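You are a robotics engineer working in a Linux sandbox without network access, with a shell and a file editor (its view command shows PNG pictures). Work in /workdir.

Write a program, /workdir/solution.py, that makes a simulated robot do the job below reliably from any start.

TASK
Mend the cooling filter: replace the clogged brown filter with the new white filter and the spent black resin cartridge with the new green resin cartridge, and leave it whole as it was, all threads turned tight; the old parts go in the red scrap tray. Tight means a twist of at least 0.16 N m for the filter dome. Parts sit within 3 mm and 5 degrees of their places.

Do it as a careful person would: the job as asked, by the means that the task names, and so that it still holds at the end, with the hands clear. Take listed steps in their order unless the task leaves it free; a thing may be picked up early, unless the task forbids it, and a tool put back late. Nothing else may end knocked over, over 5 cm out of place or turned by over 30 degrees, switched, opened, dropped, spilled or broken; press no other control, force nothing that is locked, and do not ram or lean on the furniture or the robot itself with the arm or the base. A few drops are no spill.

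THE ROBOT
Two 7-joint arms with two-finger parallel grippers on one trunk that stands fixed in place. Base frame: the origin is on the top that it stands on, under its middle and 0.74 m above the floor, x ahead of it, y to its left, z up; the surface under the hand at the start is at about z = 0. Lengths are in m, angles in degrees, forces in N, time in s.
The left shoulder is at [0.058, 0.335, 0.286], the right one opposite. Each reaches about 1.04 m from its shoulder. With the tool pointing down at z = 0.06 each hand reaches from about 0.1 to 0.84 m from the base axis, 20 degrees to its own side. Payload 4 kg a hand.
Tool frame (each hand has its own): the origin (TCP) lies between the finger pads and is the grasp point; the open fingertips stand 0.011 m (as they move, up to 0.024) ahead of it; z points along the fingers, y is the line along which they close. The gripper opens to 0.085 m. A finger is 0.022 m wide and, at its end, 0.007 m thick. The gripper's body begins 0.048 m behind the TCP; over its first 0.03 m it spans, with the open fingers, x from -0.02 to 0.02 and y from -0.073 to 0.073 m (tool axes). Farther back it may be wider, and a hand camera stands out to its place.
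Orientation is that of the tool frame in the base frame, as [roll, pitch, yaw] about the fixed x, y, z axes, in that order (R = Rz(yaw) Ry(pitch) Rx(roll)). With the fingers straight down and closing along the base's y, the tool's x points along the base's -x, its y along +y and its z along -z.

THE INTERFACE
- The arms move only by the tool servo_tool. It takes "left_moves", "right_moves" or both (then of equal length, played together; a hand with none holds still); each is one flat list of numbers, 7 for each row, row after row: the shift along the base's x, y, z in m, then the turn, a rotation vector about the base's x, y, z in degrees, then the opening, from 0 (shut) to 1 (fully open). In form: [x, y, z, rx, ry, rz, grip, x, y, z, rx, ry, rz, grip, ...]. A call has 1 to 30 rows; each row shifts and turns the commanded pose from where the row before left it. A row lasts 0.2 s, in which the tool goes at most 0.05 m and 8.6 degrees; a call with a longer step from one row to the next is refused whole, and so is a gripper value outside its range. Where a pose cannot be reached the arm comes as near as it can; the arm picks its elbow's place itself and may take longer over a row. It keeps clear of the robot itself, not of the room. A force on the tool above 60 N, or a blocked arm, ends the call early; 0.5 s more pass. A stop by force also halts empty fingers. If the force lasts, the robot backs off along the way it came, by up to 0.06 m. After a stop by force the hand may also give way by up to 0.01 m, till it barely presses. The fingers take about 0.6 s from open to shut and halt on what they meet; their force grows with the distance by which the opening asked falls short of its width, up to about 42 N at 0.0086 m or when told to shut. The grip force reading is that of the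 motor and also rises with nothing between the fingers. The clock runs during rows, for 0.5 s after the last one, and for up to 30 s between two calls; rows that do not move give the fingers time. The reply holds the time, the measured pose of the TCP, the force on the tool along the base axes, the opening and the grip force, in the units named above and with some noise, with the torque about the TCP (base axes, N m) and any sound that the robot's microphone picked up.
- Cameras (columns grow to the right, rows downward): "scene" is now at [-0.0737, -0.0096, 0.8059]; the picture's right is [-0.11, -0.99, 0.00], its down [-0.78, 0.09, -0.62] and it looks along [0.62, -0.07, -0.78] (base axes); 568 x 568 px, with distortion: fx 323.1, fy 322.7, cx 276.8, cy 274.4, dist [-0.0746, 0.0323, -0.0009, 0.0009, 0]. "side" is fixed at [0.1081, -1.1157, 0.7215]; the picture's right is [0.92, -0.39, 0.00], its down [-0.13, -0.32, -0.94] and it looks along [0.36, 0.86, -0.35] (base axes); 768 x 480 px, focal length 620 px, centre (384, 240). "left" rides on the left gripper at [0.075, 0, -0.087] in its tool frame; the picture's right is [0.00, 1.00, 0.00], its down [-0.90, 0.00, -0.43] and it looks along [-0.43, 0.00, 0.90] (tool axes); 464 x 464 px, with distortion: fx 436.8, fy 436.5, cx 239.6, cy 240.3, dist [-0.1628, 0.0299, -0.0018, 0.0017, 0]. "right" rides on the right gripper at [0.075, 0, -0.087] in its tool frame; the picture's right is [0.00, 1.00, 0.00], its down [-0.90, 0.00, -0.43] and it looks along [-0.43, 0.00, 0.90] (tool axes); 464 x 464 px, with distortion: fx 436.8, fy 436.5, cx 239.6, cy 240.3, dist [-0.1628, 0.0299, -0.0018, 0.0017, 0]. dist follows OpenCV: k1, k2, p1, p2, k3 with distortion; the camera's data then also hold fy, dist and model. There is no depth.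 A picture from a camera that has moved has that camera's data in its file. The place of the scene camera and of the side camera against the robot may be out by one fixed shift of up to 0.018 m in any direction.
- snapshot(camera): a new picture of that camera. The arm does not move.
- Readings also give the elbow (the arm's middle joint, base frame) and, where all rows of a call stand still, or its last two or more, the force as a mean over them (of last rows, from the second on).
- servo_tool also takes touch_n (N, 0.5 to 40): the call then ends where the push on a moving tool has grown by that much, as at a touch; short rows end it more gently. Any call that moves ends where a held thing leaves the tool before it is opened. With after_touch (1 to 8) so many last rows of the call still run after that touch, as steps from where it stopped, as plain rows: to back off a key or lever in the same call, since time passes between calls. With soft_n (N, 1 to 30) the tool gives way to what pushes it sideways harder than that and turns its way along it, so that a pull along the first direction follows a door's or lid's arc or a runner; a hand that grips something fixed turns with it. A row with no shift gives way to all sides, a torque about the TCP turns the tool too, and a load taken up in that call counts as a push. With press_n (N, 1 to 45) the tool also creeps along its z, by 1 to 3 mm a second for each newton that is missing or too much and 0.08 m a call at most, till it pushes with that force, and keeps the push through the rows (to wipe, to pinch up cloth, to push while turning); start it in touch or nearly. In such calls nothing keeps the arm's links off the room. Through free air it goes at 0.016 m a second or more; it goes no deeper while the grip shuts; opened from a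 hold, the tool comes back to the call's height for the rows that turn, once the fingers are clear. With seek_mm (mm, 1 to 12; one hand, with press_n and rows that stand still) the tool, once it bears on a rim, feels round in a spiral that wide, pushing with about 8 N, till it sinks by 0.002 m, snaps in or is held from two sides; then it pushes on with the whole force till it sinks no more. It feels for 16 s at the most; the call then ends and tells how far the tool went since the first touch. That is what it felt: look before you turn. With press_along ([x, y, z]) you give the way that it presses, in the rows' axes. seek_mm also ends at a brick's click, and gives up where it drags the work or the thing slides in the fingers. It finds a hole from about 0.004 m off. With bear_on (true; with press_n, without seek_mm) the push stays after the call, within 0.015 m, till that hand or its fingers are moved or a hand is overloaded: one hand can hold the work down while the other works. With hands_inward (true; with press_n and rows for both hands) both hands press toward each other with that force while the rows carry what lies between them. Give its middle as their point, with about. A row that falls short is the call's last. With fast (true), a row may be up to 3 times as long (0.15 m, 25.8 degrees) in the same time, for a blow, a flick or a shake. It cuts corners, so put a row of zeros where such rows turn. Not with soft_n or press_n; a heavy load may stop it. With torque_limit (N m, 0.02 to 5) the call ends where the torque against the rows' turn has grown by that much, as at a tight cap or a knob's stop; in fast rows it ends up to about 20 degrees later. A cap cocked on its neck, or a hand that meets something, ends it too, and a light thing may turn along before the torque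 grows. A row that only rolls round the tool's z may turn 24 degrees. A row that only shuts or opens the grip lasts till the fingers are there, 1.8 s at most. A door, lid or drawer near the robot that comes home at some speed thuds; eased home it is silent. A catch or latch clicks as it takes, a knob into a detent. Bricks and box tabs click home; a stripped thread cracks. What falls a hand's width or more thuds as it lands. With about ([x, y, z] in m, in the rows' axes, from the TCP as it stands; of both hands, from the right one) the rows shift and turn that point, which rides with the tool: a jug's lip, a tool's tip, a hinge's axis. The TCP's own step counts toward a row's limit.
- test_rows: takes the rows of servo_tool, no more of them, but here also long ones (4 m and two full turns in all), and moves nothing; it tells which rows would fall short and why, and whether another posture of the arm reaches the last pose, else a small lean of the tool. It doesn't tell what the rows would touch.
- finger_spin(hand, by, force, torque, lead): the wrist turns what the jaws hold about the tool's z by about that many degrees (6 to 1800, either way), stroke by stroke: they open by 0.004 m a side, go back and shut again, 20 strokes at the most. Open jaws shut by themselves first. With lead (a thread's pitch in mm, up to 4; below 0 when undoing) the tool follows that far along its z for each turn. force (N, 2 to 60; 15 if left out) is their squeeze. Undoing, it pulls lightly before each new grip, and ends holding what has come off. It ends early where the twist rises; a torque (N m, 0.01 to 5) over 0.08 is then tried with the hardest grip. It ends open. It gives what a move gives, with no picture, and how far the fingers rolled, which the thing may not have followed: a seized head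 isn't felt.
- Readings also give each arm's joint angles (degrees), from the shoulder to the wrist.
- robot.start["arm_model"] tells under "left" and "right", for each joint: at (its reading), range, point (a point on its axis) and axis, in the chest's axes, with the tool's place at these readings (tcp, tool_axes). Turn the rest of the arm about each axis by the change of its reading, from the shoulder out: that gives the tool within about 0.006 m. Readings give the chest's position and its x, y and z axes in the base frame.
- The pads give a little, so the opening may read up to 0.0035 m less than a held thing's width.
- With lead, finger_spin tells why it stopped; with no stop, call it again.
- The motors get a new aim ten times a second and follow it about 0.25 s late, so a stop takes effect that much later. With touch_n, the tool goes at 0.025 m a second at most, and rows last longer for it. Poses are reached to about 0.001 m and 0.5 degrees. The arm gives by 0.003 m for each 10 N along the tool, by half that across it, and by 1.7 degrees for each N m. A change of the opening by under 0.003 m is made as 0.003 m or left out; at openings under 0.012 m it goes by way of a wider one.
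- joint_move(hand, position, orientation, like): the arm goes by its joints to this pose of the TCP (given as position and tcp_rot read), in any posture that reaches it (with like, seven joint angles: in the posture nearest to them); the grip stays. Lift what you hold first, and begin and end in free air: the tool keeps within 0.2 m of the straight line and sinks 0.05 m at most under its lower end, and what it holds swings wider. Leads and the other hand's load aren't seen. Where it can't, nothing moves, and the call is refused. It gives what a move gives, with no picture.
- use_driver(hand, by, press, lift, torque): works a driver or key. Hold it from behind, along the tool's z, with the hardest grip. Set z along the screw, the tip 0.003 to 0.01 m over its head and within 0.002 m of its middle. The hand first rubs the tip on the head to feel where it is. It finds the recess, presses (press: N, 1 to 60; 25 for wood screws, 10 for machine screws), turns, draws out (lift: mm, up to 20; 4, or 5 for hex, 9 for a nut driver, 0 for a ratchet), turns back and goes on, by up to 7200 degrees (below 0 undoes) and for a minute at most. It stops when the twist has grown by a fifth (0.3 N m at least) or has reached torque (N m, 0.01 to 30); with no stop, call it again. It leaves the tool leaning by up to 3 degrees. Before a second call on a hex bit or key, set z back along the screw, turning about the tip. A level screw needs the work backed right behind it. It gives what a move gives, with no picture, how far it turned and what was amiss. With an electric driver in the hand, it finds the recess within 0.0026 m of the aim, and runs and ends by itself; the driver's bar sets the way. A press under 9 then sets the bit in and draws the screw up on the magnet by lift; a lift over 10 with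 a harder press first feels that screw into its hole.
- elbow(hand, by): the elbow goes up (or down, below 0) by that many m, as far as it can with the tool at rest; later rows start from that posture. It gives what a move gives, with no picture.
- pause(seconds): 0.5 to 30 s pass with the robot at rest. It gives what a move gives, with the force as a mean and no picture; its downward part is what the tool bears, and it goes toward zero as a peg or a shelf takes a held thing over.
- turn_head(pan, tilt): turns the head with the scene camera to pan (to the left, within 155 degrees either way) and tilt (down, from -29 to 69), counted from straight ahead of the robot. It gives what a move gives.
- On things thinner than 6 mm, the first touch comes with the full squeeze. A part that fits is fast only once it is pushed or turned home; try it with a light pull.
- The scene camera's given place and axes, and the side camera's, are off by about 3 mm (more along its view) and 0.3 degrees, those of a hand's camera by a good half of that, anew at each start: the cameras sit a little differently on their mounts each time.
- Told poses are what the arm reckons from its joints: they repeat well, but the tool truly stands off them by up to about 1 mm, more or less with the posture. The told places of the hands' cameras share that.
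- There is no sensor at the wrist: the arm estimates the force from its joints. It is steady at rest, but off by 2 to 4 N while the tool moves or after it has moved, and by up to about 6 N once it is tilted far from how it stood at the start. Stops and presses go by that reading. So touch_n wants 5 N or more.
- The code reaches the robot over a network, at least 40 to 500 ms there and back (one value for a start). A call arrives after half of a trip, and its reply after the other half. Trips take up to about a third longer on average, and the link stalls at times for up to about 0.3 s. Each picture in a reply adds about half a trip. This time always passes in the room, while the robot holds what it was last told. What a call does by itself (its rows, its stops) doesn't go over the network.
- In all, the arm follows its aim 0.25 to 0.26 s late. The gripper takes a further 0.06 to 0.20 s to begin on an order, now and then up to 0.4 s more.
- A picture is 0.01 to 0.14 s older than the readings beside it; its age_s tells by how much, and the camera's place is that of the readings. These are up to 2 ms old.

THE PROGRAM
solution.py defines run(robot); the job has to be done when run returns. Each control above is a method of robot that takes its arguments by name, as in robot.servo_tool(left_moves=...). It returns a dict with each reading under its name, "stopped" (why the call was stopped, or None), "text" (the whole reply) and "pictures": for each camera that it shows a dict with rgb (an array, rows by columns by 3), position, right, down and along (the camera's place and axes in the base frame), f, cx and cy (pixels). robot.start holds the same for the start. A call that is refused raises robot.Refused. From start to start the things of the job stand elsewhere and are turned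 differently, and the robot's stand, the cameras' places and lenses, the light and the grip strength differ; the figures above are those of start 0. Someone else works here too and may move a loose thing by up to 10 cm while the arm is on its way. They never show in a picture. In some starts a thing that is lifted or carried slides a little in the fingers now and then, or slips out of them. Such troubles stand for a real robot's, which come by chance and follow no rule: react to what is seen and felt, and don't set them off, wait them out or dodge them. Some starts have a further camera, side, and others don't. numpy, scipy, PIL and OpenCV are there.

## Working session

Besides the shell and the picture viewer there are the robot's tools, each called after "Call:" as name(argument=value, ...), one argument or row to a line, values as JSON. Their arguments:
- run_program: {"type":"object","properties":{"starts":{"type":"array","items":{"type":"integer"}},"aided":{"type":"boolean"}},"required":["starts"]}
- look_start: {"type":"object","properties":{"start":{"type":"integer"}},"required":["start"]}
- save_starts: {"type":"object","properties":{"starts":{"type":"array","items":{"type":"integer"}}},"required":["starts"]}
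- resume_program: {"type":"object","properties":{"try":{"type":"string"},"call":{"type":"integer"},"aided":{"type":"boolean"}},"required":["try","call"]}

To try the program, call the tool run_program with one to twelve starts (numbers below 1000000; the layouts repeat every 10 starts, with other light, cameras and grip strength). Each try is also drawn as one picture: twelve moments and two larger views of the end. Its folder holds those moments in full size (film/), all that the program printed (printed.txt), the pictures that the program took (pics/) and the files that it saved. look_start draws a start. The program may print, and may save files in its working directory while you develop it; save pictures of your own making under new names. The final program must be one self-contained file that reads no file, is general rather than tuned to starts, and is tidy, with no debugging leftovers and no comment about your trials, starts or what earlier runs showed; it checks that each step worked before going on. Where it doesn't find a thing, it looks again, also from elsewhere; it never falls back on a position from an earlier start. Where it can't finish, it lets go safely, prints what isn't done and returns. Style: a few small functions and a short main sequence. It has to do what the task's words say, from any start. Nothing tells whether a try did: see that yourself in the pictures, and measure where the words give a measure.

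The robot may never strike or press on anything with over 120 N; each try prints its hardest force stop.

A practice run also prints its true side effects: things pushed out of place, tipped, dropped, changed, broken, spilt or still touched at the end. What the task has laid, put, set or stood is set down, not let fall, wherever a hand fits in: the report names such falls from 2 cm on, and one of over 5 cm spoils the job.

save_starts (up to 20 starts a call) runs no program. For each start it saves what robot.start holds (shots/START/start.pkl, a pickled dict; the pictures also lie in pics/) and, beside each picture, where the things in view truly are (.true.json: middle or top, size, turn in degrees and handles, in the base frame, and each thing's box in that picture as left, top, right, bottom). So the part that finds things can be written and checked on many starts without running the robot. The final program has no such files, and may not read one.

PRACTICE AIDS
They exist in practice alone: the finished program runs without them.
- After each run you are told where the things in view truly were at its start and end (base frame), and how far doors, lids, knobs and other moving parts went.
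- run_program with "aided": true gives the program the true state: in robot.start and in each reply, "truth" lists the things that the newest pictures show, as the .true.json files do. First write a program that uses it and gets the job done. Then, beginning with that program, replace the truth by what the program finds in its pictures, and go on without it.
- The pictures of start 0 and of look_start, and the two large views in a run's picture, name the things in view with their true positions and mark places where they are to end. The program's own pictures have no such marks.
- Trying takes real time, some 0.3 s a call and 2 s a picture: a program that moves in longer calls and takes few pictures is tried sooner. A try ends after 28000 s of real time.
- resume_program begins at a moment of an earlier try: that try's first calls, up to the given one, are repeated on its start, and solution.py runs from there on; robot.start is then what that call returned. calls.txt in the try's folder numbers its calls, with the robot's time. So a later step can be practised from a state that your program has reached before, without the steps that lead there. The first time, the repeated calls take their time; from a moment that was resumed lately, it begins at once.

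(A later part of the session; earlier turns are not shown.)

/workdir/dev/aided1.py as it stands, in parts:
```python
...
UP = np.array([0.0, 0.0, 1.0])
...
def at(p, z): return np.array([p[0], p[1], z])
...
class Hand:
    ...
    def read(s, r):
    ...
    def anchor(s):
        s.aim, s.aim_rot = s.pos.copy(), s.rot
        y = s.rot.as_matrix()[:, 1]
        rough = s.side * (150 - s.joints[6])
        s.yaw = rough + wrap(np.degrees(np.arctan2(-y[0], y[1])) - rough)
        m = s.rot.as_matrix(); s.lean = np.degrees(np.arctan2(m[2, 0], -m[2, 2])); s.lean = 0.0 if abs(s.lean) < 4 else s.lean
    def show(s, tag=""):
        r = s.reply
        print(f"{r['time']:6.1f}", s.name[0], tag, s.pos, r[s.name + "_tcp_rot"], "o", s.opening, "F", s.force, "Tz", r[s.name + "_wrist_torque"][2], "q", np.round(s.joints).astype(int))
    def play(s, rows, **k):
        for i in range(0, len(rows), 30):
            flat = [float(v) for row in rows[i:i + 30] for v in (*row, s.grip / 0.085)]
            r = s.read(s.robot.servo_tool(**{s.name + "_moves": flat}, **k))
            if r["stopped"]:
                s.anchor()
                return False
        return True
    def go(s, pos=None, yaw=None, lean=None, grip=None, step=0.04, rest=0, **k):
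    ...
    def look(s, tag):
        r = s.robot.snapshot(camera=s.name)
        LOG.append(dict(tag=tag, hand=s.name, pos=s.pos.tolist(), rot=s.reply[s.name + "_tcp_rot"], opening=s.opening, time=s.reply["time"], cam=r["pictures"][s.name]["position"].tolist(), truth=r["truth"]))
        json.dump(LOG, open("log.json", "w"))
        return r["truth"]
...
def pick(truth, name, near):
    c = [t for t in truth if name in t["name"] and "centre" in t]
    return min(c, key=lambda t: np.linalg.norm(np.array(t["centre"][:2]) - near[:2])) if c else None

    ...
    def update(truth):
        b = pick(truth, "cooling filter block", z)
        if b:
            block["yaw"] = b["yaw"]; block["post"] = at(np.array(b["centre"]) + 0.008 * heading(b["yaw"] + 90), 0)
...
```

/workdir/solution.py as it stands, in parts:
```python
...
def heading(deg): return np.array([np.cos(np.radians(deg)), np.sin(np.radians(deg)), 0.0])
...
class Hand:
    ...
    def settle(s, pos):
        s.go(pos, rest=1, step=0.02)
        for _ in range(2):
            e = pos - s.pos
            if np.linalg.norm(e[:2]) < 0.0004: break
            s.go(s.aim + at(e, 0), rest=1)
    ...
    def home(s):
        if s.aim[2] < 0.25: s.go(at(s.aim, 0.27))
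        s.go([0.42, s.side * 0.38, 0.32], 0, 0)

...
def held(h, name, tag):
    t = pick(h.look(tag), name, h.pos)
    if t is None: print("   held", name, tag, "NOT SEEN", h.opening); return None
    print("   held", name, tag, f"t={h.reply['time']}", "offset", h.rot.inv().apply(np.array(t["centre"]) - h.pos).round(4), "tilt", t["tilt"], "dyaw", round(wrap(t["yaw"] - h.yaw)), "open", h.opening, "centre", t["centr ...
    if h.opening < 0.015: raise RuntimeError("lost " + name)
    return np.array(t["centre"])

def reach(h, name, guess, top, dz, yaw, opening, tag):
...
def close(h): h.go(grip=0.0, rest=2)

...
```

```bash
cd /workdir && ls && ls dev runs && cat dev/aided1.py
```

```text
dev
pics
runs
shots
solution.py
start0
tmp
dev:
aided1.py
camtools.py
e1.py
e2.py
e3.py
e4.py
e5.py
e6.py
e7.py
lib0.py
mont.py

runs:
002_start0
003_start0
004_start0
004_start1
004_start2
005_start0
006_start0
007_start0
008_start0
009_start1
010_start1
011_start1
import json
import numpy as np
from scipy.spatial.transform import Rotation as Rot
np.set_printoptions(precision=4, suppress=True, linewidth=200)
UP = np.array([0.0, 0.0, 1.0])
DOWN = Rot.from_euler("y", 180, degrees=True)
LOG = []

def heading(deg): return np.array([np.cos(np.radians(deg)), np.sin(np.radians(deg)), 0.0])
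def at(p, z): return np.array([p[0], p[1], z])
def wrap(a, period=360): return (a + period / 2) % period - period / 2
def attitude(yaw, lean=0.0): return Rot.from_euler("ZY", [yaw, lean], degrees=True) * DOWN

class Hand:
    def __init__(s, robot, name):
        s.robot, s.name, s.side = robot, name, 1 if name == "left" else -1
        s.grip = 0.085
        s.read(robot.start); s.anchor()
    def read(s, r):
        n = s.name; s.reply = r
        s.pos = np.array(r[n + "_position"], float)
        s.rot = Rot.from_euler("xyz", r[n + "_tcp_rot"], degrees=True)
        s.opening = r[n + "_opening"]; s.force = np.array(r[n + "_ft_force"], float)
        s.joints = r[n + "_joint angles"]
        x = [l for l in r["text"].split("\n") if not l.startswith(("left", "right", "chest", "head", "time", "truth"))]
        if x: print("   !", n, r["time"], [l[:140] for l in x])
        return r
    def anchor(s):
        s.aim, s.aim_rot = s.pos.copy(), s.rot
        y = s.rot.as_matrix()[:, 1]
        rough = s.side * (150 - s.joints[6])
        s.yaw = rough + wrap(np.degrees(np.arctan2(-y[0], y[1])) - rough)
        m = s.rot.as_matrix(); s.lean = np.degrees(np.arctan2(m[2, 0], -m[2, 2])); s.lean = 0.0 if abs(s.lean) < 4 else s.lean
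    def show(s, tag=""):
        r = s.reply
        print(f"{r['time']:6.1f}", s.name[0], tag, s.pos, r[s.name + "_tcp_rot"], "o", s.opening, "F", s.force, "Tz", r[s.name + "_wrist_torque"][2], "q", np.round(s.joints).astype(int))
    def play(s, rows, **k):
        for i in range(0, len(rows), 30):
            flat = [float(v) for row in rows[i:i + 30] for v in (*row, s.grip / 0.085)]
            r = s.read(s.robot.servo_tool(**{s.name + "_moves": flat}, **k))
            if r["stopped"]:
                s.anchor()
                return False
        return True
    def go(s, pos=None, yaw=None, lean=None, grip=None, step=0.04, rest=0, **k):
        pos = s.aim if pos is None else np.array(pos, float)
        yaw = s.yaw if yaw is None else yaw
        lean = s.lean if lean is None else lean
        if grip is not None: s.grip = grip
        n = int(max(1, np.ceil(np.linalg.norm(pos - s.aim) / step), np.ceil(np.hypot(yaw - s.yaw, lean - s.lean) / 7)))
        rows, last = [], s.aim_rot
        for f in np.arange(1, n + 1) / n:
            rot = attitude(s.yaw + f * (yaw - s.yaw), s.lean + f * (lean - s.lean))
            rows.append([*((pos - s.aim) / n), *(rot * last.inv()).as_rotvec(degrees=True)]); last = rot
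        s.aim, s.aim_rot, s.yaw, s.lean = pos.copy(), last, yaw, lean
        ok = s.play(rows + [[0] * 6] * rest, **k)
        if ok and (np.linalg.norm(s.pos - s.aim) > 0.004 or (s.rot * s.aim_rot.inv()).magnitude() > 0.04): s.show(f"SHORT of {s.aim} {yaw}")
        return ok
    def settle(s, pos):
        s.go(pos, rest=1, step=0.02)
        for _ in range(2):
            e = pos - s.pos
            if np.linalg.norm(e[:2]) < 0.0004: break
            s.go(s.aim + at(e, 0), rest=1)
    def look(s, tag):
        r = s.robot.snapshot(camera=s.name)
        LOG.append(dict(tag=tag, hand=s.name, pos=s.pos.tolist(), rot=s.reply[s.name + "_tcp_rot"], opening=s.opening, time=s.reply["time"], cam=r["pictures"][s.name]["position"].tolist(), truth=r["truth"]))
        json.dump(LOG, open("log.json", "w"))
        return r["truth"]
    def home(s):
        if s.aim[2] < 0.25: s.go(at(s.aim, 0.27))
        s.go([0.42, s.side * 0.38, 0.32], 0, 0)

def pick(truth, name, near):
    c = [t for t in truth if name in t["name"] and "centre" in t]
    return min(c, key=lambda t: np.linalg.norm(np.array(t["centre"][:2]) - near[:2])) if c else None

def held(h, name, tag):
    t = pick(h.look(tag), name, h.pos)
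    if t is None: print("   held", name, tag, "NOT SEEN", h.opening); return None
    print("   held", name, tag, f"t={h.reply['time']}", "offset", h.rot.inv().apply(np.array(t["centre"]) - h.pos).round(4), "tilt", t["tilt"], "dyaw", round(wrap(t["yaw"] - h.yaw)), "open", h.opening, "centre", t["centre"])
    if h.opening < 0.015: raise RuntimeError("lost " + name)
    return np.array(t["centre"])

def reach(h, name, guess, top, dz, yaw, opening, tag):
    p = np.array(guess, float)
    if h.aim[2] < 0.24: h.go(at(h.aim, 0.24))
    for attempt in range(4):
        h.go(at(p, max(0.24, top + 0.09)), yaw, grip=opening)
        for k, height in enumerate((0.09, 0.04, dz)):
            if k < 2: h.settle(at(p, top + height))
            elif not h.go(at(h.aim, top + dz), step=0.01, touch_n=8, rest=1): h.show("BUMP"); break
            t = pick(h.look(f"{tag}_reach{k}"), name, p)
            if t is None: print("   not seen", name); t = pick(h.robot.snapshot(camera="scene")["truth"], name, p)
            q = np.array(t["centre"]); moved = np.linalg.norm((q - p)[:2]); p = q
            if moved > 0.005: print("   MOVED", name, "stage", k, "by", round(moved, 3), t["centre"], t["yaw"], t["tilt"]); break
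        else:
            return p
        h.go(at(h.aim, max(0.24, top + 0.09)))
    raise RuntimeError("cannot reach " + name)

def close(h): h.go(grip=0.0, rest=2)

def set_down(h, name, spot, z, yaw, opening, tag):
    h.go(at(spot, h.aim[2]), yaw); held(h, name, tag + "_carried")
    h.go(at(spot, z + 0.015), rest=1); held(h, name, tag + "_low")
    h.go(at(spot, z - 0.015), step=0.004, touch_n=6); h.show("down " + name)
    h.go(grip=opening, rest=2); h.go(at(h.aim, z + 0.09))
    t = pick(h.look(tag + "_left"), name, spot); print("   stands", t and (t["centre"], t["tilt"]))

def insert(h, name, socket_of, z, yaw, tag, carry):
    s = socket_of()
    h.go(at(h.aim, carry)); held(h, name, tag + "_lifted")
    h.go(at(s, carry) + 0.04 * heading(yaw), yaw, rest=1); held(h, name, tag + "_beside")
    s = socket_of(h)
    h.settle(at(s, carry)); c = held(h, name, tag + "_over")
    off = at(c - h.pos, 0); off = off if np.linalg.norm(off) > 0.0015 else 0 * off
    h.settle(at(s - off, z + 0.03)) if name != "dome" else h.go(at(s - off, z + 0.02), step=0.01, touch_n=6)
    held(h, name, tag + "_near")
    h.go(at(h.aim, z - 0.006), step=0.003, touch_n=7); h.show("seated " + name); held(h, name, tag + "_seated")

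def spin(h, **k):
    r = h.read(h.robot.finger_spin(hand=h.name, **k)); h.anchor(); h.show("spin"); return r["stopped"]

def run(robot):
    R, L = Hand(robot, "right"), Hand(robot, "left")
    try: job(robot, R, L)
    except RuntimeError as e:
        print("FAILED", e)
        for h in (R, L):
            if abs(h.pos[1]) < 0.37 or h.pos[2] < 0.3:
                robot.pause(seconds=2); h.go(at(h.aim, 0.3)); print([(t["name"], t.get("centre"), t.get("tilt")) for t in h.look("failed")])

def job(robot, R, L):
    T = []
    L.go([0.38, 0.30, 0.35], 0); T += L.look("survey")
    R.go([0.38, -0.30, 0.35], 0); T += R.look("survey")
    L.go([0.40, 0.02, 0.35], 0); T += L.look("survey")
    z = np.zeros(3); g = lambda n: np.array(pick(T, n, z)["centre"])
    block = {}
    def update(truth):
        b = pick(truth, "cooling filter block", z)
        if b:
            block["yaw"] = b["yaw"]; block["post"] = at(np.array(b["centre"]) + 0.008 * heading(b["yaw"] + 90), 0)
    update(T); post = block["post"]
    for h in (L, R):
        for yaw, hz in ((0, 0.31), (0, 0.23), (90, 0.23), (180, 0.23), (180, 0.31)):
            h.go(at(post, hz), block["yaw"] - 90 + h.side * yaw, rest=1); update(h.look("calib"))
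        h.home()
    for attempt in range(3):
        post, byaw = block["post"], block["yaw"]
        az = np.clip(byaw, 70, 95); d = at(post + 0.06 * heading(byaw), 0.085)
        back = -attitude(az, 70).apply([0, 0, 1])
        L.go(d + 0.10 * back + 0.10 * UP, az, 70); L.go(d + 0.07 * back, rest=1); update(L.look("hold0")); L.show("hold0")
        if np.linalg.norm(block["post"] - post) < 0.004: break
        print("   MOVED block", block); L.go(d + 0.10 * back + 0.10 * UP)
    L.go(d + 0.005 * back, step=0.015, touch_n=8, rest=1); L.look("hold1"); close(L); L.show("holding")
    reach(R, "bar", post, 0.165, 0.001, byaw - 90, 0.043, "bar"); close(R); held(R, "bar", "bar_gripped")
    L.play([[0] * 6] * 5, press_n=20, press_along=[0, 0, -1], bear_on=True); L.show("press")
    R.go(R.aim + 0.024 * UP, step=0.002, rest=1); R.show("pulled"); held(R, "bar", "bar_pulled")
    R.go(at(R.aim, 0.23)); held(R, "bar", "bar_lifted")
    L.go(grip=0.085, rest=2); L.anchor(); L.go(d + 0.10 * back); L.go(L.aim + 0.1 * UP); L.home(); L.show("home")
    barspot = np.array([0.335, -0.38, 0])
    set_down(R, "bar", barspot, 0.036, 0, 0.043, "barpark")
    for sign, h, old, new in ((-1, R, "brown", "white"), (1, L, "black", "green")):
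        other = L if h is R else R
        def socket_of(hand=None):
            if hand: update(LOG[-1]["truth"])
            return block["post"] + sign * 0.06 * heading(block["yaw"])
        rel = lambda hand: block["yaw"] - 90 + hand.side * 45
        other.home()
        reach(h, "dome", socket_of(), 0.151, 0.005, rel(h) + h.side * 90, 0.062, "dome"); update(LOG[-1]["truth"])
        for _ in range(3):
            if spin(h, by=-1300, force=35, lead=-3): break
        h.grip = 0.0; held(h, "dome", "dome_off")
        h.go(at(h.aim, 0.265), step=0.02); held(h, "dome", "dome_lifted")
        spot = np.array([0.335, post[1] + sign * 0.14, 0])
        set_down(h, "dome", spot, 0.118, 0, 0.062, "domepark")
        if h is R: R.home()
        reach(L, old, socket_of(), 0.123, -0.005, rel(L), 0.058, "old"); close(L); held(L, old, "old_gripped")
        L.go(at(L.aim, 0.15), step=0.01); held(L, old, "old_out"); L.go(at(L.aim, 0.25)); held(L, old, "old_lifted")
        tray = pick(T, "red scrap", z); L.go(at(tray["centre"], 0.25), 0); tray = pick(L.look("tray"), "red scrap", z) or tray
        set_down(L, old, np.array(tray["centre"]) - sign * 0.045 * heading(tray["yaw"]), 0.084, 45, 0.058, "scrap"); L.home()
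        reach(R, new, g(new), 0.089, -0.005, pick(T, "spares", z)["yaw"] - 135, 0.058, "new"); close(R); held(R, new, "new_gripped")
        R.go(at(R.aim, 0.12), step=0.02); held(R, new, "new_up")
        insert(R, new, socket_of, 0.118, rel(R), "new", 0.25)
        R.go(grip=0.058, rest=2); R.go(at(R.aim, 0.21)); print("   in:", pick(R.look("new_left"), new, z)["centre"], socket_of())
        if h is L: R.home()
        reach(h, "dome", spot, 0.113, 0.005, 0, 0.062, "parked"); close(h); held(h, "dome", "parked_gripped")
        h.go(at(h.aim, 0.15), step=0.02); held(h, "dome", "parked_up")
        insert(h, "dome", socket_of, 0.165, rel(h), "domeon", 0.26)
        for _ in range(3):
            if spin(h, by=1300, force=35, lead=3, torque=0.45): break
        h.grip = 0.062; h.go(at(h.aim, 0.24)); t = pick(h.look("dome_done"), "dome", socket_of()); print("   dome:", t["centre"], t["yaw"]); update(LOG[-1]["truth"])
    L.home()
    reach(R, "bar", barspot, 0.034, 0.001, 0, 0.043, "barback"); close(R); held(R, "bar", "barback_gripped")
    R.go(at(R.aim, 0.07), step=0.02); held(R, "bar", "barback_up"); R.go(at(R.aim, 0.24)); held(R, "bar", "barback_lifted")
    R.go(at(block["post"], 0.24) + 0.04 * heading(block["yaw"] - 90), block["yaw"] - 90, rest=1); held(R, "bar", "barback_beside"); update(LOG[-1]["truth"])
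    R.settle(at(block["post"], 0.20)); held(R, "bar", "barback_over")
    R.go(at(R.aim, 0.16), step=0.003, touch_n=8); R.show("bar touch"); held(R, "bar", "barback_touch")
    for n in (10, 20, 30, 42):
        R.play([[0] * 6] * 6, press_n=n); R.show(f"press {n}")
        if "click" in R.reply["text"]: break
    held(R, "bar", "barback_pressed"); R.anchor(); R.go(R.aim + 0.004 * UP, rest=2); R.show("tug")
    R.go(grip=0.043, rest=2); R.go(at(R.aim, 0.26)); R.look("end"); R.home()
```

```bash
cd /workdir && cat dev/camtools.py && cat dev/mont.py && sed -n 60,110p runs/011_start1/calls.txt
```

```text
import json, numpy as np, cv2
from PIL import Image
def load(path):
    p = json.load(open(path.replace('.png', '.json')))
    p = {k: (np.array(v, float) if isinstance(v, list) else v) for k, v in p.items()}
    p['rgb'] = np.array(Image.open(path).convert('RGB'))
    return p
def K(p): return np.array([[p['f'], 0, p['cx']], [0, p.get('fy', p['f']), p['cy']], [0, 0, 1]])
def proj(p, X):
    X = np.atleast_2d(X) - p['position']
    c = np.c_[X @ p['right'], X @ p['down'], X @ p['along']]
    return cv2.projectPoints(c, np.zeros(3), np.zeros(3), K(p), np.array(p.get('dist', np.zeros(5)), float))[0][:, 0]
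def topview(p, c, z, half, res=0.0002):
    g = np.arange(-half, half + 1e-9, res)
    Y, X = np.meshgrid(g + c[1], g + c[0])
    uv = proj(p, np.c_[X.ravel(), Y.ravel(), np.full(X.size, z)]).reshape(*X.shape, 2).astype(np.float32)
    return cv2.remap(p['rgb'], uv[..., 0], uv[..., 1], cv2.INTER_CUBIC)
def circ(c, r, z, n=72):
    a = np.linspace(0, 2 * np.pi, n)
    return np.c_[c[0] + r * np.cos(a), c[1] + r * np.sin(a), np.full(n, z)]
def draw(p, curves, s=3, crop=None):
    im = cv2.resize(p['rgb'], None, fx=s, fy=s, interpolation=cv2.INTER_CUBIC)
    for X, col in curves:
        for q in (proj(p, X) + 0.5) * s - 0.5:
            cv2.circle(im, (int(round(q[0])), int(round(q[1]))), 1, col, -1)
    if crop: im = im[crop[1] * s:crop[3] * s, crop[0] * s:crop[2] * s]
    return im
import sys
from PIL import Image, ImageDraw
def mont(files, out, cols=3, scale=1.0):
    ims=[Image.open(f).convert('RGB') for f in files]
    ims=[m.resize((int(m.width*scale),int(m.height*scale)),Image.LANCZOS) for m in ims]
    w=max(m.width for m in ims);h=max(m.height for m in ims)
    W=Image.new('RGB',(w*min(cols,len(ims)),h*((len(ims)+cols-1)//cols)))
    for i,m in enumerate(ims):
        ImageDraw.Draw(m).text((3,3),'/'.join(files[i].split('/')[-3:]),fill=(255,0,255))
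        W.paste(m,(w*(i%cols),h*(i//cols)))
    W.save(out)
if __name__=='__main__':
    mont(sys.argv[4:],sys.argv[1],int(sys.argv[2]),float(sys.argv[3]))
60 100.3 s servo_tool
61 100.6 s snapshot
62 102.7 s servo_tool
63 104.0 s servo_tool
64 105.6 s servo_tool
65 105.8 s snapshot
66 106.9 s servo_tool
67 108.3 s servo_tool
68 113.6 s servo_tool
69 114.8 s servo_tool
70 115.0 s snapshot
71 116.7 s servo_tool
72 117.0 s snapshot
73 119.5 s servo_tool
74 119.7 s snapshot
75 190.5 s finger_spin
76 257.5 s finger_spin
77 257.8 s snapshot
78 260.2 s servo_tool
79 260.4 s snapshot
80 264.1 s servo_tool
81 264.4 s snapshot
82 266.2 s servo_tool
83 266.5 s snapshot
84 267.9 s servo_tool
85 269.6 s servo_tool
86 270.8 s servo_tool
87 271.1 s snapshot
88 272.4 s servo_tool
89 275.0 s servo_tool
90 277.9 s servo_tool
91 279.4 s servo_tool
92 280.6 s servo_tool
93 281.8 s servo_tool
94 282.1 s snapshot
95 283.2 s servo_tool
96 284.2 s servo_tool
97 285.5 s servo_tool
98 285.8 s snapshot
99 287.6 s servo_tool
100 287.9 s snapshot
101 290.8 s servo_tool
102 291.2 s snapshot
103 293.1 s servo_tool
104 293.4 s snapshot
105 295.1 s servo_tool
106 295.4 s snapshot
107 296.9 s servo_tool
108 297.1 s snapshot
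109 300.6 s servo_tool
110 300.9 s snapshot
```

```bash
cd /workdir && python3 - <<'E'
src=open('dev/aided1.py').read()
head=src[:src.index('def run(robot):')]
open('dev/head1.py','w').write(head)
open('dev/e8.py','w').write(head+'''
def roll(h, by, lead=0.0, step=24, **k):
    n = int(np.ceil(abs(by) / step))
    axis = -h.aim_rot.apply([0, 0, 1])
    row = [0, 0, lead * by / 360 / n, *(axis * by / n)]
    h.aim = h.aim + UP * lead * by / 360; h.yaw += by; h.aim_rot = Rot.from_rotvec(axis * by, degrees=True) * h.aim_rot
    return h.play([row] * n, **k)

def st(h, tag):
    T = h.look(tag); d = pick(T, "dome", h.pos); b = pick(T, "cooling filter block", h.pos)
    print("     ", tag, "dome", d and (d["centre"], d["yaw"], d["tilt"]), "block", b and (b["centre"], b["yaw"]))

def run(robot):
    r = robot.pause(seconds=0.5); robot.start.update({k: v for k, v in r.items() if k != "pictures"})
    R = Hand(robot, "right"); R.grip = 0.05
    R.show("start"); R.go(lean=0); st(R, "start")
    for i in range(5):
        roll(R, -265 - R.yaw); R.show("back")
        R.grip = 0.0; R.play([[0] * 6]); R.show("closed")
        try: roll(R, 230, lead=0.003)
        except robot.Refused as e: print("refused", e); R.anchor(); roll(R, 230, lead=0.003, fast=True)
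        R.show("turned"); st(R, "turned")
        if i < 4: R.grip = 0.05; R.play([[0] * 6]); R.show("opened")
    z = R.aim[2]
    R.go(R.aim + 0.012 * UP, step=0.003, touch_n=8); R.show("pull"); st(R, "pull")
    R.go(at(R.aim, 0.20), step=0.02); st(R, "up")
    R.go(yaw=-35); R.go(at(R.aim, 0.175), step=0.01); R.go(at(R.aim, 0.155), step=0.003, touch_n=7); R.show("seat"); st(R, "seat")
    R.go(lean=0)
    for i in range(4):
        roll(R, -230, lead=0.003, torque_limit=0.4); R.show("turned"); st(R, "turned")
        R.grip = 0.05; R.play([[0] * 6]); roll(R, -35 - R.yaw); R.grip = 0.0; R.play([[0] * 6]); R.show("closed")
    roll(R, -110, lead=0.003, torque_limit=0.4); R.show("turned"); st(R, "turned")
    for i in range(16):
        ok = roll(R, -5, lead=0.003, step=1, torque_limit=0.4); R.play([[0] * 6] * 4); R.show("step"); print("      T", R.reply["right_wrist_torque"], R.yaw)
        if i % 3 == 2 or not ok: st(R, "step")
        if not ok or abs(R.reply["right_wrist_torque"][2]) > 0.7: break
    st(R, "end")
''')
E
cp dev/e8.py solution.py
```

```text
(no output)
```

Call:
resume_program(
  try="011_start1",
  call=74,
  aided=true,
)

```text
start 1: the program ran to its end; ended at 271 s after 85 calls; force stops 0; side effects: cf dome0 is still touched; picture: runs/012_start1/film.png
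truly, at the start (base frame, m): cooling filter block middle [0.508, 0.051, 0.074], turned 65.0 degrees; new white filter middle [0.491, -0.268, 0.047], turned 110.0 degrees; new green resin cartridge middle [0.467, -0.2, 0.047], turned 110.0 degrees; filter dome middle [0.475, 0.0, 0.095], turned 65.0 degrees; filter dome middle [0.527, 0.108, 0.095], turned 65.0 degrees; yellow locking bar middle [0.501, 0.054, 0.148], turned 65.0 degrees; clogged brown filter middle [0.475, 0.0, 0.081], turned 65.0 degrees; spent black resin cartridge middle [0.527, 0.108, 0.081], turned 65.0 degrees; red scrap tray top [0.488, 0.308, 0.004], turned 80.0 degrees; red scrap tray middle [0.488, 0.308, 0.018], turned 80.0 degrees; spares tray middle [0.479, -0.234, 0.007], turned 110.0 degrees; cooling filter leaflet middle [0.178, -0.02, 0.133], turned 90.0 degrees
truly, at the end (base frame, m): cooling filter block middle [0.508, 0.051, 0.074], turned 64.0 degrees; new white filter middle [0.491, -0.268, 0.047], turned 110.0 degrees; new green resin cartridge middle [0.467, -0.2, 0.047], turned 110.0 degrees; filter dome middle [0.475, 0.0, 0.095], turned 133.0 degrees; filter dome middle [0.527, 0.108, 0.095], turned 64.0 degrees; yellow locking bar middle [0.335, -0.381, 0.017], turned 90.0 degrees; clogged brown filter middle [0.475, 0.0, 0.081], turned 64.0 degrees; spent black resin cartridge middle [0.527, 0.108, 0.081], turned 64.0 degrees; red scrap tray top [0.488, 0.308, 0.004], turned 80.0 degrees; spares tray middle [0.479, -0.234, 0.007], turned 110.0 degrees; cooling filter leaflet middle [0.178, -0.02, 0.133], turned 90.0 degrees; red scrap tray middle [0.488, 0.308, 0.018], turned 80.0 degrees
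[180.0, -0.5, 34.4] o 0.0392 F [-0.3 -2.9 -0.5] Tz -0.1 q [ 47  37  15  83 -10  60   4]
      turned dome ([0.475, 0.0, 0.095], -178.0, 0) block ([0.508, 0.051, 0.074], 64.0)
 236.5 r step [0.4748 0.0002 0.1564] [-179.9, -0.3, 29.7] o 0.0392 F [ 1.2 -2.1 -1.8] Tz -0.1 q [ 48  38  16  83 -11  61   0]
      T [0.44, 0.05, -0.1] -150.0
 239.9 r step [0.4748 0.0001 0.1563] [-179.9, -0.3, 25.1] o 0.0392 F [ 0.1  0.3 -0.8] Tz -0.07 q [ 48  38  17  83 -12  61  -4]
      T [-0.01, -0.05, -0.07] -155.0
 243.2 r step [0.4748 0.0001 0.1563] [-179.9, -0.3, 20.1] o 0.0392 F [ 0.9 -0.1  1. ] Tz -0.03 q [ 49  38  18  83 -12  61  -8]
      T [0.06, 0.0, -0.03] -160.0
      step dome ([0.475, 0.0, 0.095], 168.0, 0) block ([0.508, 0.051, 0.074], 64.0)
 246.9 r step [0.4748 0.0001 0.1563] [-179.9, -0.3, 14.9] o 0.0392 F [-0.7  0.   1.6] Tz -0.09 q [ 50  38  19  83 -13  61 -13]
      T [0.0, -0.23, -0.09] -165.0
 250.3 r step [0.4748 0.0001 0.1562] [-179.9, -0.3, 10.1] o 0.0392 F [1.1 0.3 0.9] Tz 0.09 q [ 50  38  20  83 -14  61 -17]
      T [-0.05, -0.01, 0.09] -170.0
 253.7 r step [0.4748 0.0001 0.1562] [-179.9, -0.3, 5.1] o 0.0392 F [ 0.8 -0.8 -0.4] Tz 0.1 q [ 51  38  22  83 -15  62 -22]
      T [0.14, -0.03, 0.1] -175.0
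      step dome ([0.475, 0.0, 0.095], 153.0, 0) block ([0.508, 0.051, 0.074], 64.0)
 257.4 r step [0.4748 0.0001 0.1561] [-179.9, -0.3, 0.1] o 0.0392 F [ 0.9 -1.2 -0.4] Tz 0.2 q [ 52  38  23  83 -16  62 -26]
      T [0.24, -0.02, 0.2] -180.0
 260.7 r step [0.4748 0.0001 0.1561] [-180.0, -0.3, -4.5] o 0.0392 F [ 2.3 -1.7  0. ] Tz 0.34 q [ 52  38  24  83 -16  62 -30]
      T [0.24, 0.08, 0.34] -185.0
 264.0 r step [0.4748 0.0001 0.1561] [-179.9, -0.3, -9.4] o 0.0392 F [ 1.1 -2.  -0.8] Tz 0.37 q [ 53  39  25  83 -17  62 -34]
      T [0.38, 0.0, 0.37] -190.0
      step dome ([0.475, 0.0, 0.095], 138.0, 0) block ([0.508, 0.051, 0.074], 64.0)
 267.7 r step [0.4748 0.0001 0.156 ] [180.0, -0.3, -14.8] o 0.0392 F [ 0.3 -1.  -0.9] Tz 0.41 q [ 54  39  26  83 -18  62 -39]
      T [0.2, -0.14, 0.41] -195.0
   ! right 268.9 ['stopped in row 3 (right hand): the torque grew by the amount asked; the commanded pose is now the measured one']
 270.5 r step [0.4748 0.0001 0.156 ] [180.0, -0.3, -15.0] o 0.0392 F [ 0.6 -0.2 -1.2] Tz 0.16 q [ 54  39  26  83 -18  62 -39]
      T [0.1, -0.06, 0.16] -194.99999999999994
      step dome ([0.475, 0.0, 0.095], 133.0, 0) block ([0.508, 0.051, 0.074], 64.0)
      end dome ([0.475, 0.0, 0.095], 133.0, 0) block ([0.508, 0.051, 0.074], 64.0)
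```

```bash
cd /workdir; cat runs/012_start1/printed.txt | cut -c1-190 | head -90; cat runs/012_start1/calls.txt | tail -88 | head -40
```

```text
 121.1 r start [0.4753 0.0003 0.1547] [-179.9, 0.1, 20.0] o 0.062 F [ 1.1 -0.6  0.6] Tz -0.06 q [ 24  40 -24  81  17  62 -32]
      start dome ([0.475, 0.0, 0.095], 65.0, 0) block ([0.508, 0.05, 0.074], 65.0)
 125.8 r back [ 0.4753 -0.0005  0.1548] [-179.8, 0.0, -84.9] o 0.0499 F [ 0.6 -1.7 -1.1] Tz -0.05 q [ 70  48  60  84 -42  72 -91]
 127.7 r closed [ 0.475  -0.0005  0.155 ] [-179.8, 0.0, -85.0] o 0.0396 F [-0.5 -1.2 -0.1] Tz -0.05 q [ 70  48  60  84 -42  72 -91]
 131.6 r turned [0.4747 0.0003 0.157 ] [-179.9, 0.4, 145.1] o 0.0396 F [-3.1 -0.3 -1.8] Tz -0.07 q [  7  54 -66  80  50  77  70]
      turned dome ([0.475, 0.0, 0.097], -66.0, 0) block ([0.508, 0.05, 0.074], 65.0)
 134.3 r opened [0.4741 0.0009 0.1569] [-179.9, 0.4, 145.0] o 0.0504 F [0.9 0.6 0. ] Tz -0.05 q [  8  54 -66  80  50  77  70]
 138.2 r back [0.4748 0.0001 0.1563] [-179.8, 0.1, -85.2] o 0.0504 F [ 2.1  0.3 -0.8] Tz -0.14 q [ 74  54  72  84 -52  79 -85]
 140.0 r closed [0.4751 0.0001 0.1568] [-179.9, 0.1, -85.0] o 0.04 F [ 1.8 -0.1  1.2] Tz -0.18 q [ 74  54  72  84 -52  79 -85]
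 143.8 r turned [ 0.4749 -0.0001  0.159 ] [180.0, 0.4, 144.9] o 0.04 F [ 1.7 -3.6 -1.2] Tz -0.03 q [  8  53 -63  80  47  75  72]
      turned dome ([0.475, 0.0, 0.099], 165.0, 0) block ([0.508, 0.05, 0.074], 65.0)
 145.4 r opened [0.4747 0.0004 0.159 ] [179.9, -0.1, 144.9] o 0.0508 F [-0.2  1.4  0.4] Tz -0.06 q [  8  53 -63  80  47  75  72]
 149.3 r back [0.4746 0.0003 0.1587] [-179.9, 0.0, -85.1] o 0.0504 F [0.5 0.7 1.2] Tz -0.18 q [ 73  52  68  83 -48  77 -87]
 150.4 r closed [0.4748 0.0003 0.1586] [-179.9, 0.0, -85.2] o 0.04 F [0.5 0.6 1. ] Tz -0.17 q [ 73  52  68  83 -48  77 -87]
 154.2 r turned [ 0.4751 -0.0002  0.1603] [180.0, 0.6, 145.0] o 0.04 F [ 1.6 -1.9 -2.2] Tz 0.0 q [  6  56 -69  80  53  79  68]
      turned dome ([0.475, 0.0, 0.101], 35.0, 0) block ([0.508, 0.05, 0.074], 65.0)
 155.8 r opened [0.4746 0.0005 0.1607] [179.9, 0.0, 144.9] o 0.0508 F [ 1.5 -1.3  1.7] Tz -0.11 q [  6  56 -70  80  52  79  69]
 159.6 r back [0.4744 0.0004 0.1611] [-179.9, 0.2, -85.2] o 0.0508 F [ 1.1 -0.7 -0.7] Tz -0.07 q [ 73  52  68  83 -48  78 -87]
 160.9 r closed [0.475  0.0002 0.1609] [-179.9, 0.2, -84.9] o 0.0396 F [ 2.1 -1.3  0.6] Tz -0.05 q [ 72  52  68  83 -48  78 -87]
 164.8 r turned [ 0.4754 -0.0002  0.1632] [179.9, 0.5, 145.0] o 0.0396 F [ 3.1 -1.5 -1.4] Tz -0.17 q [  8  53 -65  80  49  76  71]
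      turned dome ([0.475, 0.0, 0.103], -95.0, 0) block ([0.508, 0.05, 0.074], 65.0)
 166.5 r opened [0.4748 0.0005 0.163 ] [179.8, -0.1, 144.9] o 0.0504 F [-0.4  0.   0.1] Tz -0.19 q [  7  53 -65  80  48  76  71]
 170.4 r back [0.4749 0.0007 0.1631] [-179.9, 0.1, -85.3] o 0.0504 F [-0.3 -1.1 -1.2] Tz -0.12 q [ 73  51  68  83 -48  78 -87]
 172.3 r closed [0.4751 0.0005 0.1631] [-179.9, 0.1, -84.9] o 0.0392 F [ 0.2 -0.6 -0.5] Tz -0.07 q [ 72  51  68  83 -48  78 -87]
 176.1 r turned [0.4748 0.0004 0.1651] [179.8, 0.3, 144.8] o 0.0392 F [ 1.1 -1.1 -0.8] Tz -0.11 q [  7  53 -65  80  49  77  71]
      turned dome ([0.475, 0.0, 0.104], 133.0, 0) block ([0.508, 0.05, 0.074], 65.0)
 178.3 r pull [0.4745 0.0001 0.1768] [179.8, 0.3, 145.1] o 0.0392 F [ 0.1 -1.4 -2.7] Tz -0.16 q [  7  52 -65  79  48  78  72]
      pull dome ([0.475, 0.0, 0.116], 134.0, 0) block ([0.508, 0.05, 0.074], 65.0)
      up dome ([0.475, 0.0, 0.139], 134.0, 0) block ([0.508, 0.05, 0.074], 65.0)
   ! right 184.7 ["stopped in row 6 (right hand): the force on the tool changed by as much as was asked; the commanded pose now lies on the row's line, as far "]
 184.7 r seat [0.4748 0.0001 0.1652] [179.9, 0.3, 145.1] o 0.0392 F [ 0.5 -0.4 -0.2] Tz -0.03 q [  8  53 -64  80  48  76  72]
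      seat dome ([0.475, 0.0, 0.104], 134.0, 0) block ([0.508, 0.05, 0.074], 65.0)
 189.9 r turned [ 0.4748 -0.0002  0.163 ] [-179.8, 0.2, -85.5] o 0.0392 F [-1.9 -5.4  0.4] Tz -0.05 q [ 73  52  69  83 -49  78 -87]
      turned dome ([0.475, 0.0, 0.102], -97.0, 0) block ([0.508, 0.051, 0.074], 64.0)
 197.4 r closed [0.4748 0.0002 0.1637] [-180.0, -0.3, 144.9] o 0.0396 F [1.8 0.  2. ] Tz -0.07 q [  7  55 -68  80  50  78  70]
 201.2 r turned [ 0.4747 -0.      0.1618] [-179.9, 0.1, -85.5] o 0.0396 F [-0.9 -3.6  0.8] Tz -0.1 q [ 74  54  72  83 -51  80 -85]
      turned dome ([0.475, 0.0, 0.1], 33.0, 0) block ([0.508, 0.051, 0.074], 64.0)
 208.2 r closed [0.4745 0.0005 0.1611] [-179.9, -0.2, 144.9] o 0.04 F [ 0.9 -2.1 -1.5] Tz -0.18 q [  8  53 -62  80  47  75  72]
 212.7 r turned [ 0.4747 -0.0001  0.159 ] [-179.9, 0.0, -85.4] o 0.04 F [-0.1 -3.  -0.8] Tz -0.12 q [ 74  55  74  83 -52  80 -84]
      turned dome ([0.475, 0.0, 0.098], 163.0, 0) block ([0.508, 0.051, 0.074], 64.0)
 220.0 r closed [0.4743 0.0005 0.1587] [179.9, -0.3, 144.8] o 0.0396 F [ 1.2  0.3 -0.6] Tz -0.11 q [  8  53 -63  80  47  75  72]
 223.8 r turned [ 0.4746 -0.0003  0.1568] [180.0, 0.2, -85.4] o 0.0396 F [-0.2 -1.4  0.4] Tz -0.02 q [ 73  52  68  84 -49  77 -87]
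      turned dome ([0.475, 0.0, 0.096], -68.0, 0) block ([0.508, 0.051, 0.074], 64.0)
 230.6 r closed [0.4746 0.0002 0.1576] [179.9, -0.2, 144.6] o 0.0392 F [-0.4  1.1 -1.2] Tz -0.18 q [  6  56 -69  80  52  78  68]
 232.8 r turned [0.4747 0.0001 0.1564] [180.0, -0.5, 34.4] o 0.0392 F [-0.3 -2.9 -0.5] Tz -0.1 q [ 47  37  15  83 -10  60   4]
      turned dome ([0.475, 0.0, 0.095], -178.0, 0) block ([0.508, 0.051, 0.074], 64.0)
 236.5 r step [0.4748 0.0002 0.1564] [-179.9, -0.3, 29.7] o 0.0392 F [ 1.2 -2.1 -1.8] Tz -0.1 q [ 48  38  16  83 -11  61   0]
      T [0.44, 0.05, -0.1] -150.0
 239.9 r step [0.4748 0.0001 0.1563] [-179.9, -0.3, 25.1] o 0.0392 F [ 0.1  0.3 -0.8] Tz -0.07 q [ 48  38  17  83 -12  61  -4]
      T [-0.01, -0.05, -0.07] -155.0
 243.2 r step [0.4748 0.0001 0.1563] [-179.9, -0.3, 20.1] o 0.0392 F [ 0.9 -0.1  1. ] Tz -0.03 q [ 49  38  18  83 -12  61  -8]
      T [0.06, 0.0, -0.03] -160.0
      step dome ([0.475, 0.0, 0.095], 168.0, 0) block ([0.508, 0.051, 0.074], 64.0)
 246.9 r step [0.4748 0.0001 0.1563] [-179.9, -0.3, 14.9] o 0.0392 F [-0.7  0.   1.6] Tz -0.09 q [ 50  38  19  83 -13  61 -13]
      T [0.0, -0.23, -0.09] -165.0
 250.3 r step [0.4748 0.0001 0.1562] [-179.9, -0.3, 10.1] o 0.0392 F [1.1 0.3 0.9] Tz 0.09 q [ 50  38  20  83 -14  61 -17]
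      T [-0.05, -0.01, 0.09] -170.0
 253.7 r step [0.4748 0.0001 0.1562] [-179.9, -0.3, 5.1] o 0.0392 F [ 0.8 -0.8 -0.4] Tz 0.1 q [ 51  38  22  83 -15  62 -22]
      T [0.14, -0.03, 0.1] -175.0
      step dome ([0.475, 0.0, 0.095], 153.0, 0) block ([0.508, 0.051, 0.074], 64.0)
 257.4 r step [0.4748 0.0001 0.1561] [-179.9, -0.3, 0.1] o 0.0392 F [ 0.9 -1.2 -0.4] Tz 0.2 q [ 52  38  23  83 -16  62 -26]
      T [0.24, -0.02, 0.2] -180.0
 260.7 r step [0.4748 0.0001 0.1561] [-180.0, -0.3, -4.5] o 0.0392 F [ 2.3 -1.7  0. ] Tz 0.34 q [ 52  38  24  83 -16  62 -30]
      T [0.24, 0.08, 0.34] -185.0
 264.0 r step [0.4748 0.0001 0.1561] [-179.9, -0.3, -9.4] o 0.0392 F [ 1.1 -2.  -0.8] Tz 0.37 q [ 53  39  25  83 -17  62 -34]
      T [0.38, 0.0, 0.37] -190.0
      step dome ([0.475, 0.0, 0.095], 138.0, 0) block ([0.508, 0.051, 0.074], 64.0)
 267.7 r step [0.4748 0.0001 0.156 ] [180.0, -0.3, -14.8] o 0.0392 F [ 0.3 -1.  -0.9] Tz 0.41 q [ 54  39  26  83 -18  62 -39]
      T [0.2, -0.14, 0.41] -195.0
   ! right 268.9 ['stopped in row 3 (right hand): the torque grew by the amount asked; the commanded pose is now the measured one']
 270.5 r step [0.4748 0.0001 0.156 ] [180.0, -0.3, -15.0] o 0.0392 F [ 0.6 -0.2 -1.2] Tz 0.16 q [ 54  39  26  83 -18  62 -39]
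      T [0.1, -0.06, 0.16] -194.99999999999994
      step dome ([0.475, 0.0, 0.095], 133.0, 0) block ([0.508, 0.051, 0.074], 64.0)
      end dome ([0.475, 0.0, 0.095], 133.0, 0) block ([0.508, 0.051, 0.074], 64.0)
72 117.0 s snapshot
73 119.5 s servo_tool
74 119.7 s snapshot
75 121.1 s pause
76 122.6 s servo_tool
77 122.8 s snapshot
78 125.8 s servo_tool
79 127.7 s servo_tool
80 131.6 s servo_tool
81 131.8 s snapshot
82 134.3 s servo_tool
83 138.2 s servo_tool
84 140.0 s servo_tool
85 143.8 s servo_tool
86 144.1 s snapshot
87 145.4 s servo_tool
88 149.3 s servo_tool
89 150.4 s servo_tool
90 154.2 s servo_tool
91 154.5 s snapshot
92 155.8 s servo_tool
93 159.6 s servo_tool
94 160.9 s servo_tool
95 164.8 s servo_tool
96 165.0 s snapshot
97 166.5 s servo_tool
98 170.4 s servo_tool
99 172.3 s servo_tool
100 176.1 s servo_tool
101 176.3 s snapshot
102 178.3 s servo_tool
103 178.6 s snapshot
104 179.9 s servo_tool
105 180.2 s snapshot
106 181.3 s servo_tool
107 182.7 s servo_tool
108 184.7 s servo_tool
109 184.9 s snapshot
110 186.0 s servo_tool
111 189.9 s servo_tool
```

```bash
cd /workdir && tail -3 runs/012_start1/calls.txt && cat dev/head1.py > dev/e9.py && cat >> dev/e9.py <<'E'
def st(h, tag):
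    T = h.look(tag); d = pick(T, "bar", h.pos); b = pick(T, "cooling filter block", h.pos)
    print("     ", tag, "bar", d and (d["centre"], d["yaw"], d["tilt"]), "block", b and (b["centre"], b["yaw"]))

def run(robot):
    r = robot.pause(seconds=0.5); robot.start.update({k: v for k, v in r.items() if k != "pictures"})
    R = Hand(robot, "right"); R.go(grip=0.062, lean=0, rest=2); R.go(at(R.aim, 0.25)); z = np.zeros(3)
    b = pick(R.look("x"), "cooling filter block", z)
    post = at(np.array(b["centre"]) + 0.008 * heading(b["yaw"] + 90), 0); byaw = b["yaw"]
    barspot = np.array([0.335, -0.38, 0])
    reach(R, "bar", barspot, 0.034, 0.001, 0, 0.043, "barback"); close(R); held(R, "bar", "barback_gripped")
    R.go(at(R.aim, 0.07), step=0.02); held(R, "bar", "barback_up"); R.go(at(R.aim, 0.24)); held(R, "bar", "barback_lifted")
    R.go(at(post, 0.24) + 0.04 * heading(byaw - 90), byaw - 90, rest=1); held(R, "bar", "barback_beside")
    R.settle(at(post, 0.20)); held(R, "bar", "barback_over")
    R.go(at(R.aim, 0.16), step=0.003, touch_n=8); R.show("bar touch"); st(R, "barback_touch")
    for n in (6, 10, 14, 18, 22, 26, 30, 36, 42):
        R.play([[0] * 6] * 6, press_n=n); R.show(f"press {n}"); st(R, "p")
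        if "click" in R.reply["text"]: break
    R.anchor(); R.go(rest=2); R.show("rest")
    for i in range(3): R.go(R.aim + 0.0015 * UP, rest=3); R.show("tug"); st(R, "tug")
    R.go(grip=0.043, rest=2); R.go(at(R.aim, 0.26)); st(R, "end"); R.home()
E
cp dev/e9.py solution.py
```

```text
157 270.5 s servo_tool
158 270.8 s snapshot
159 271.2 s snapshot
```

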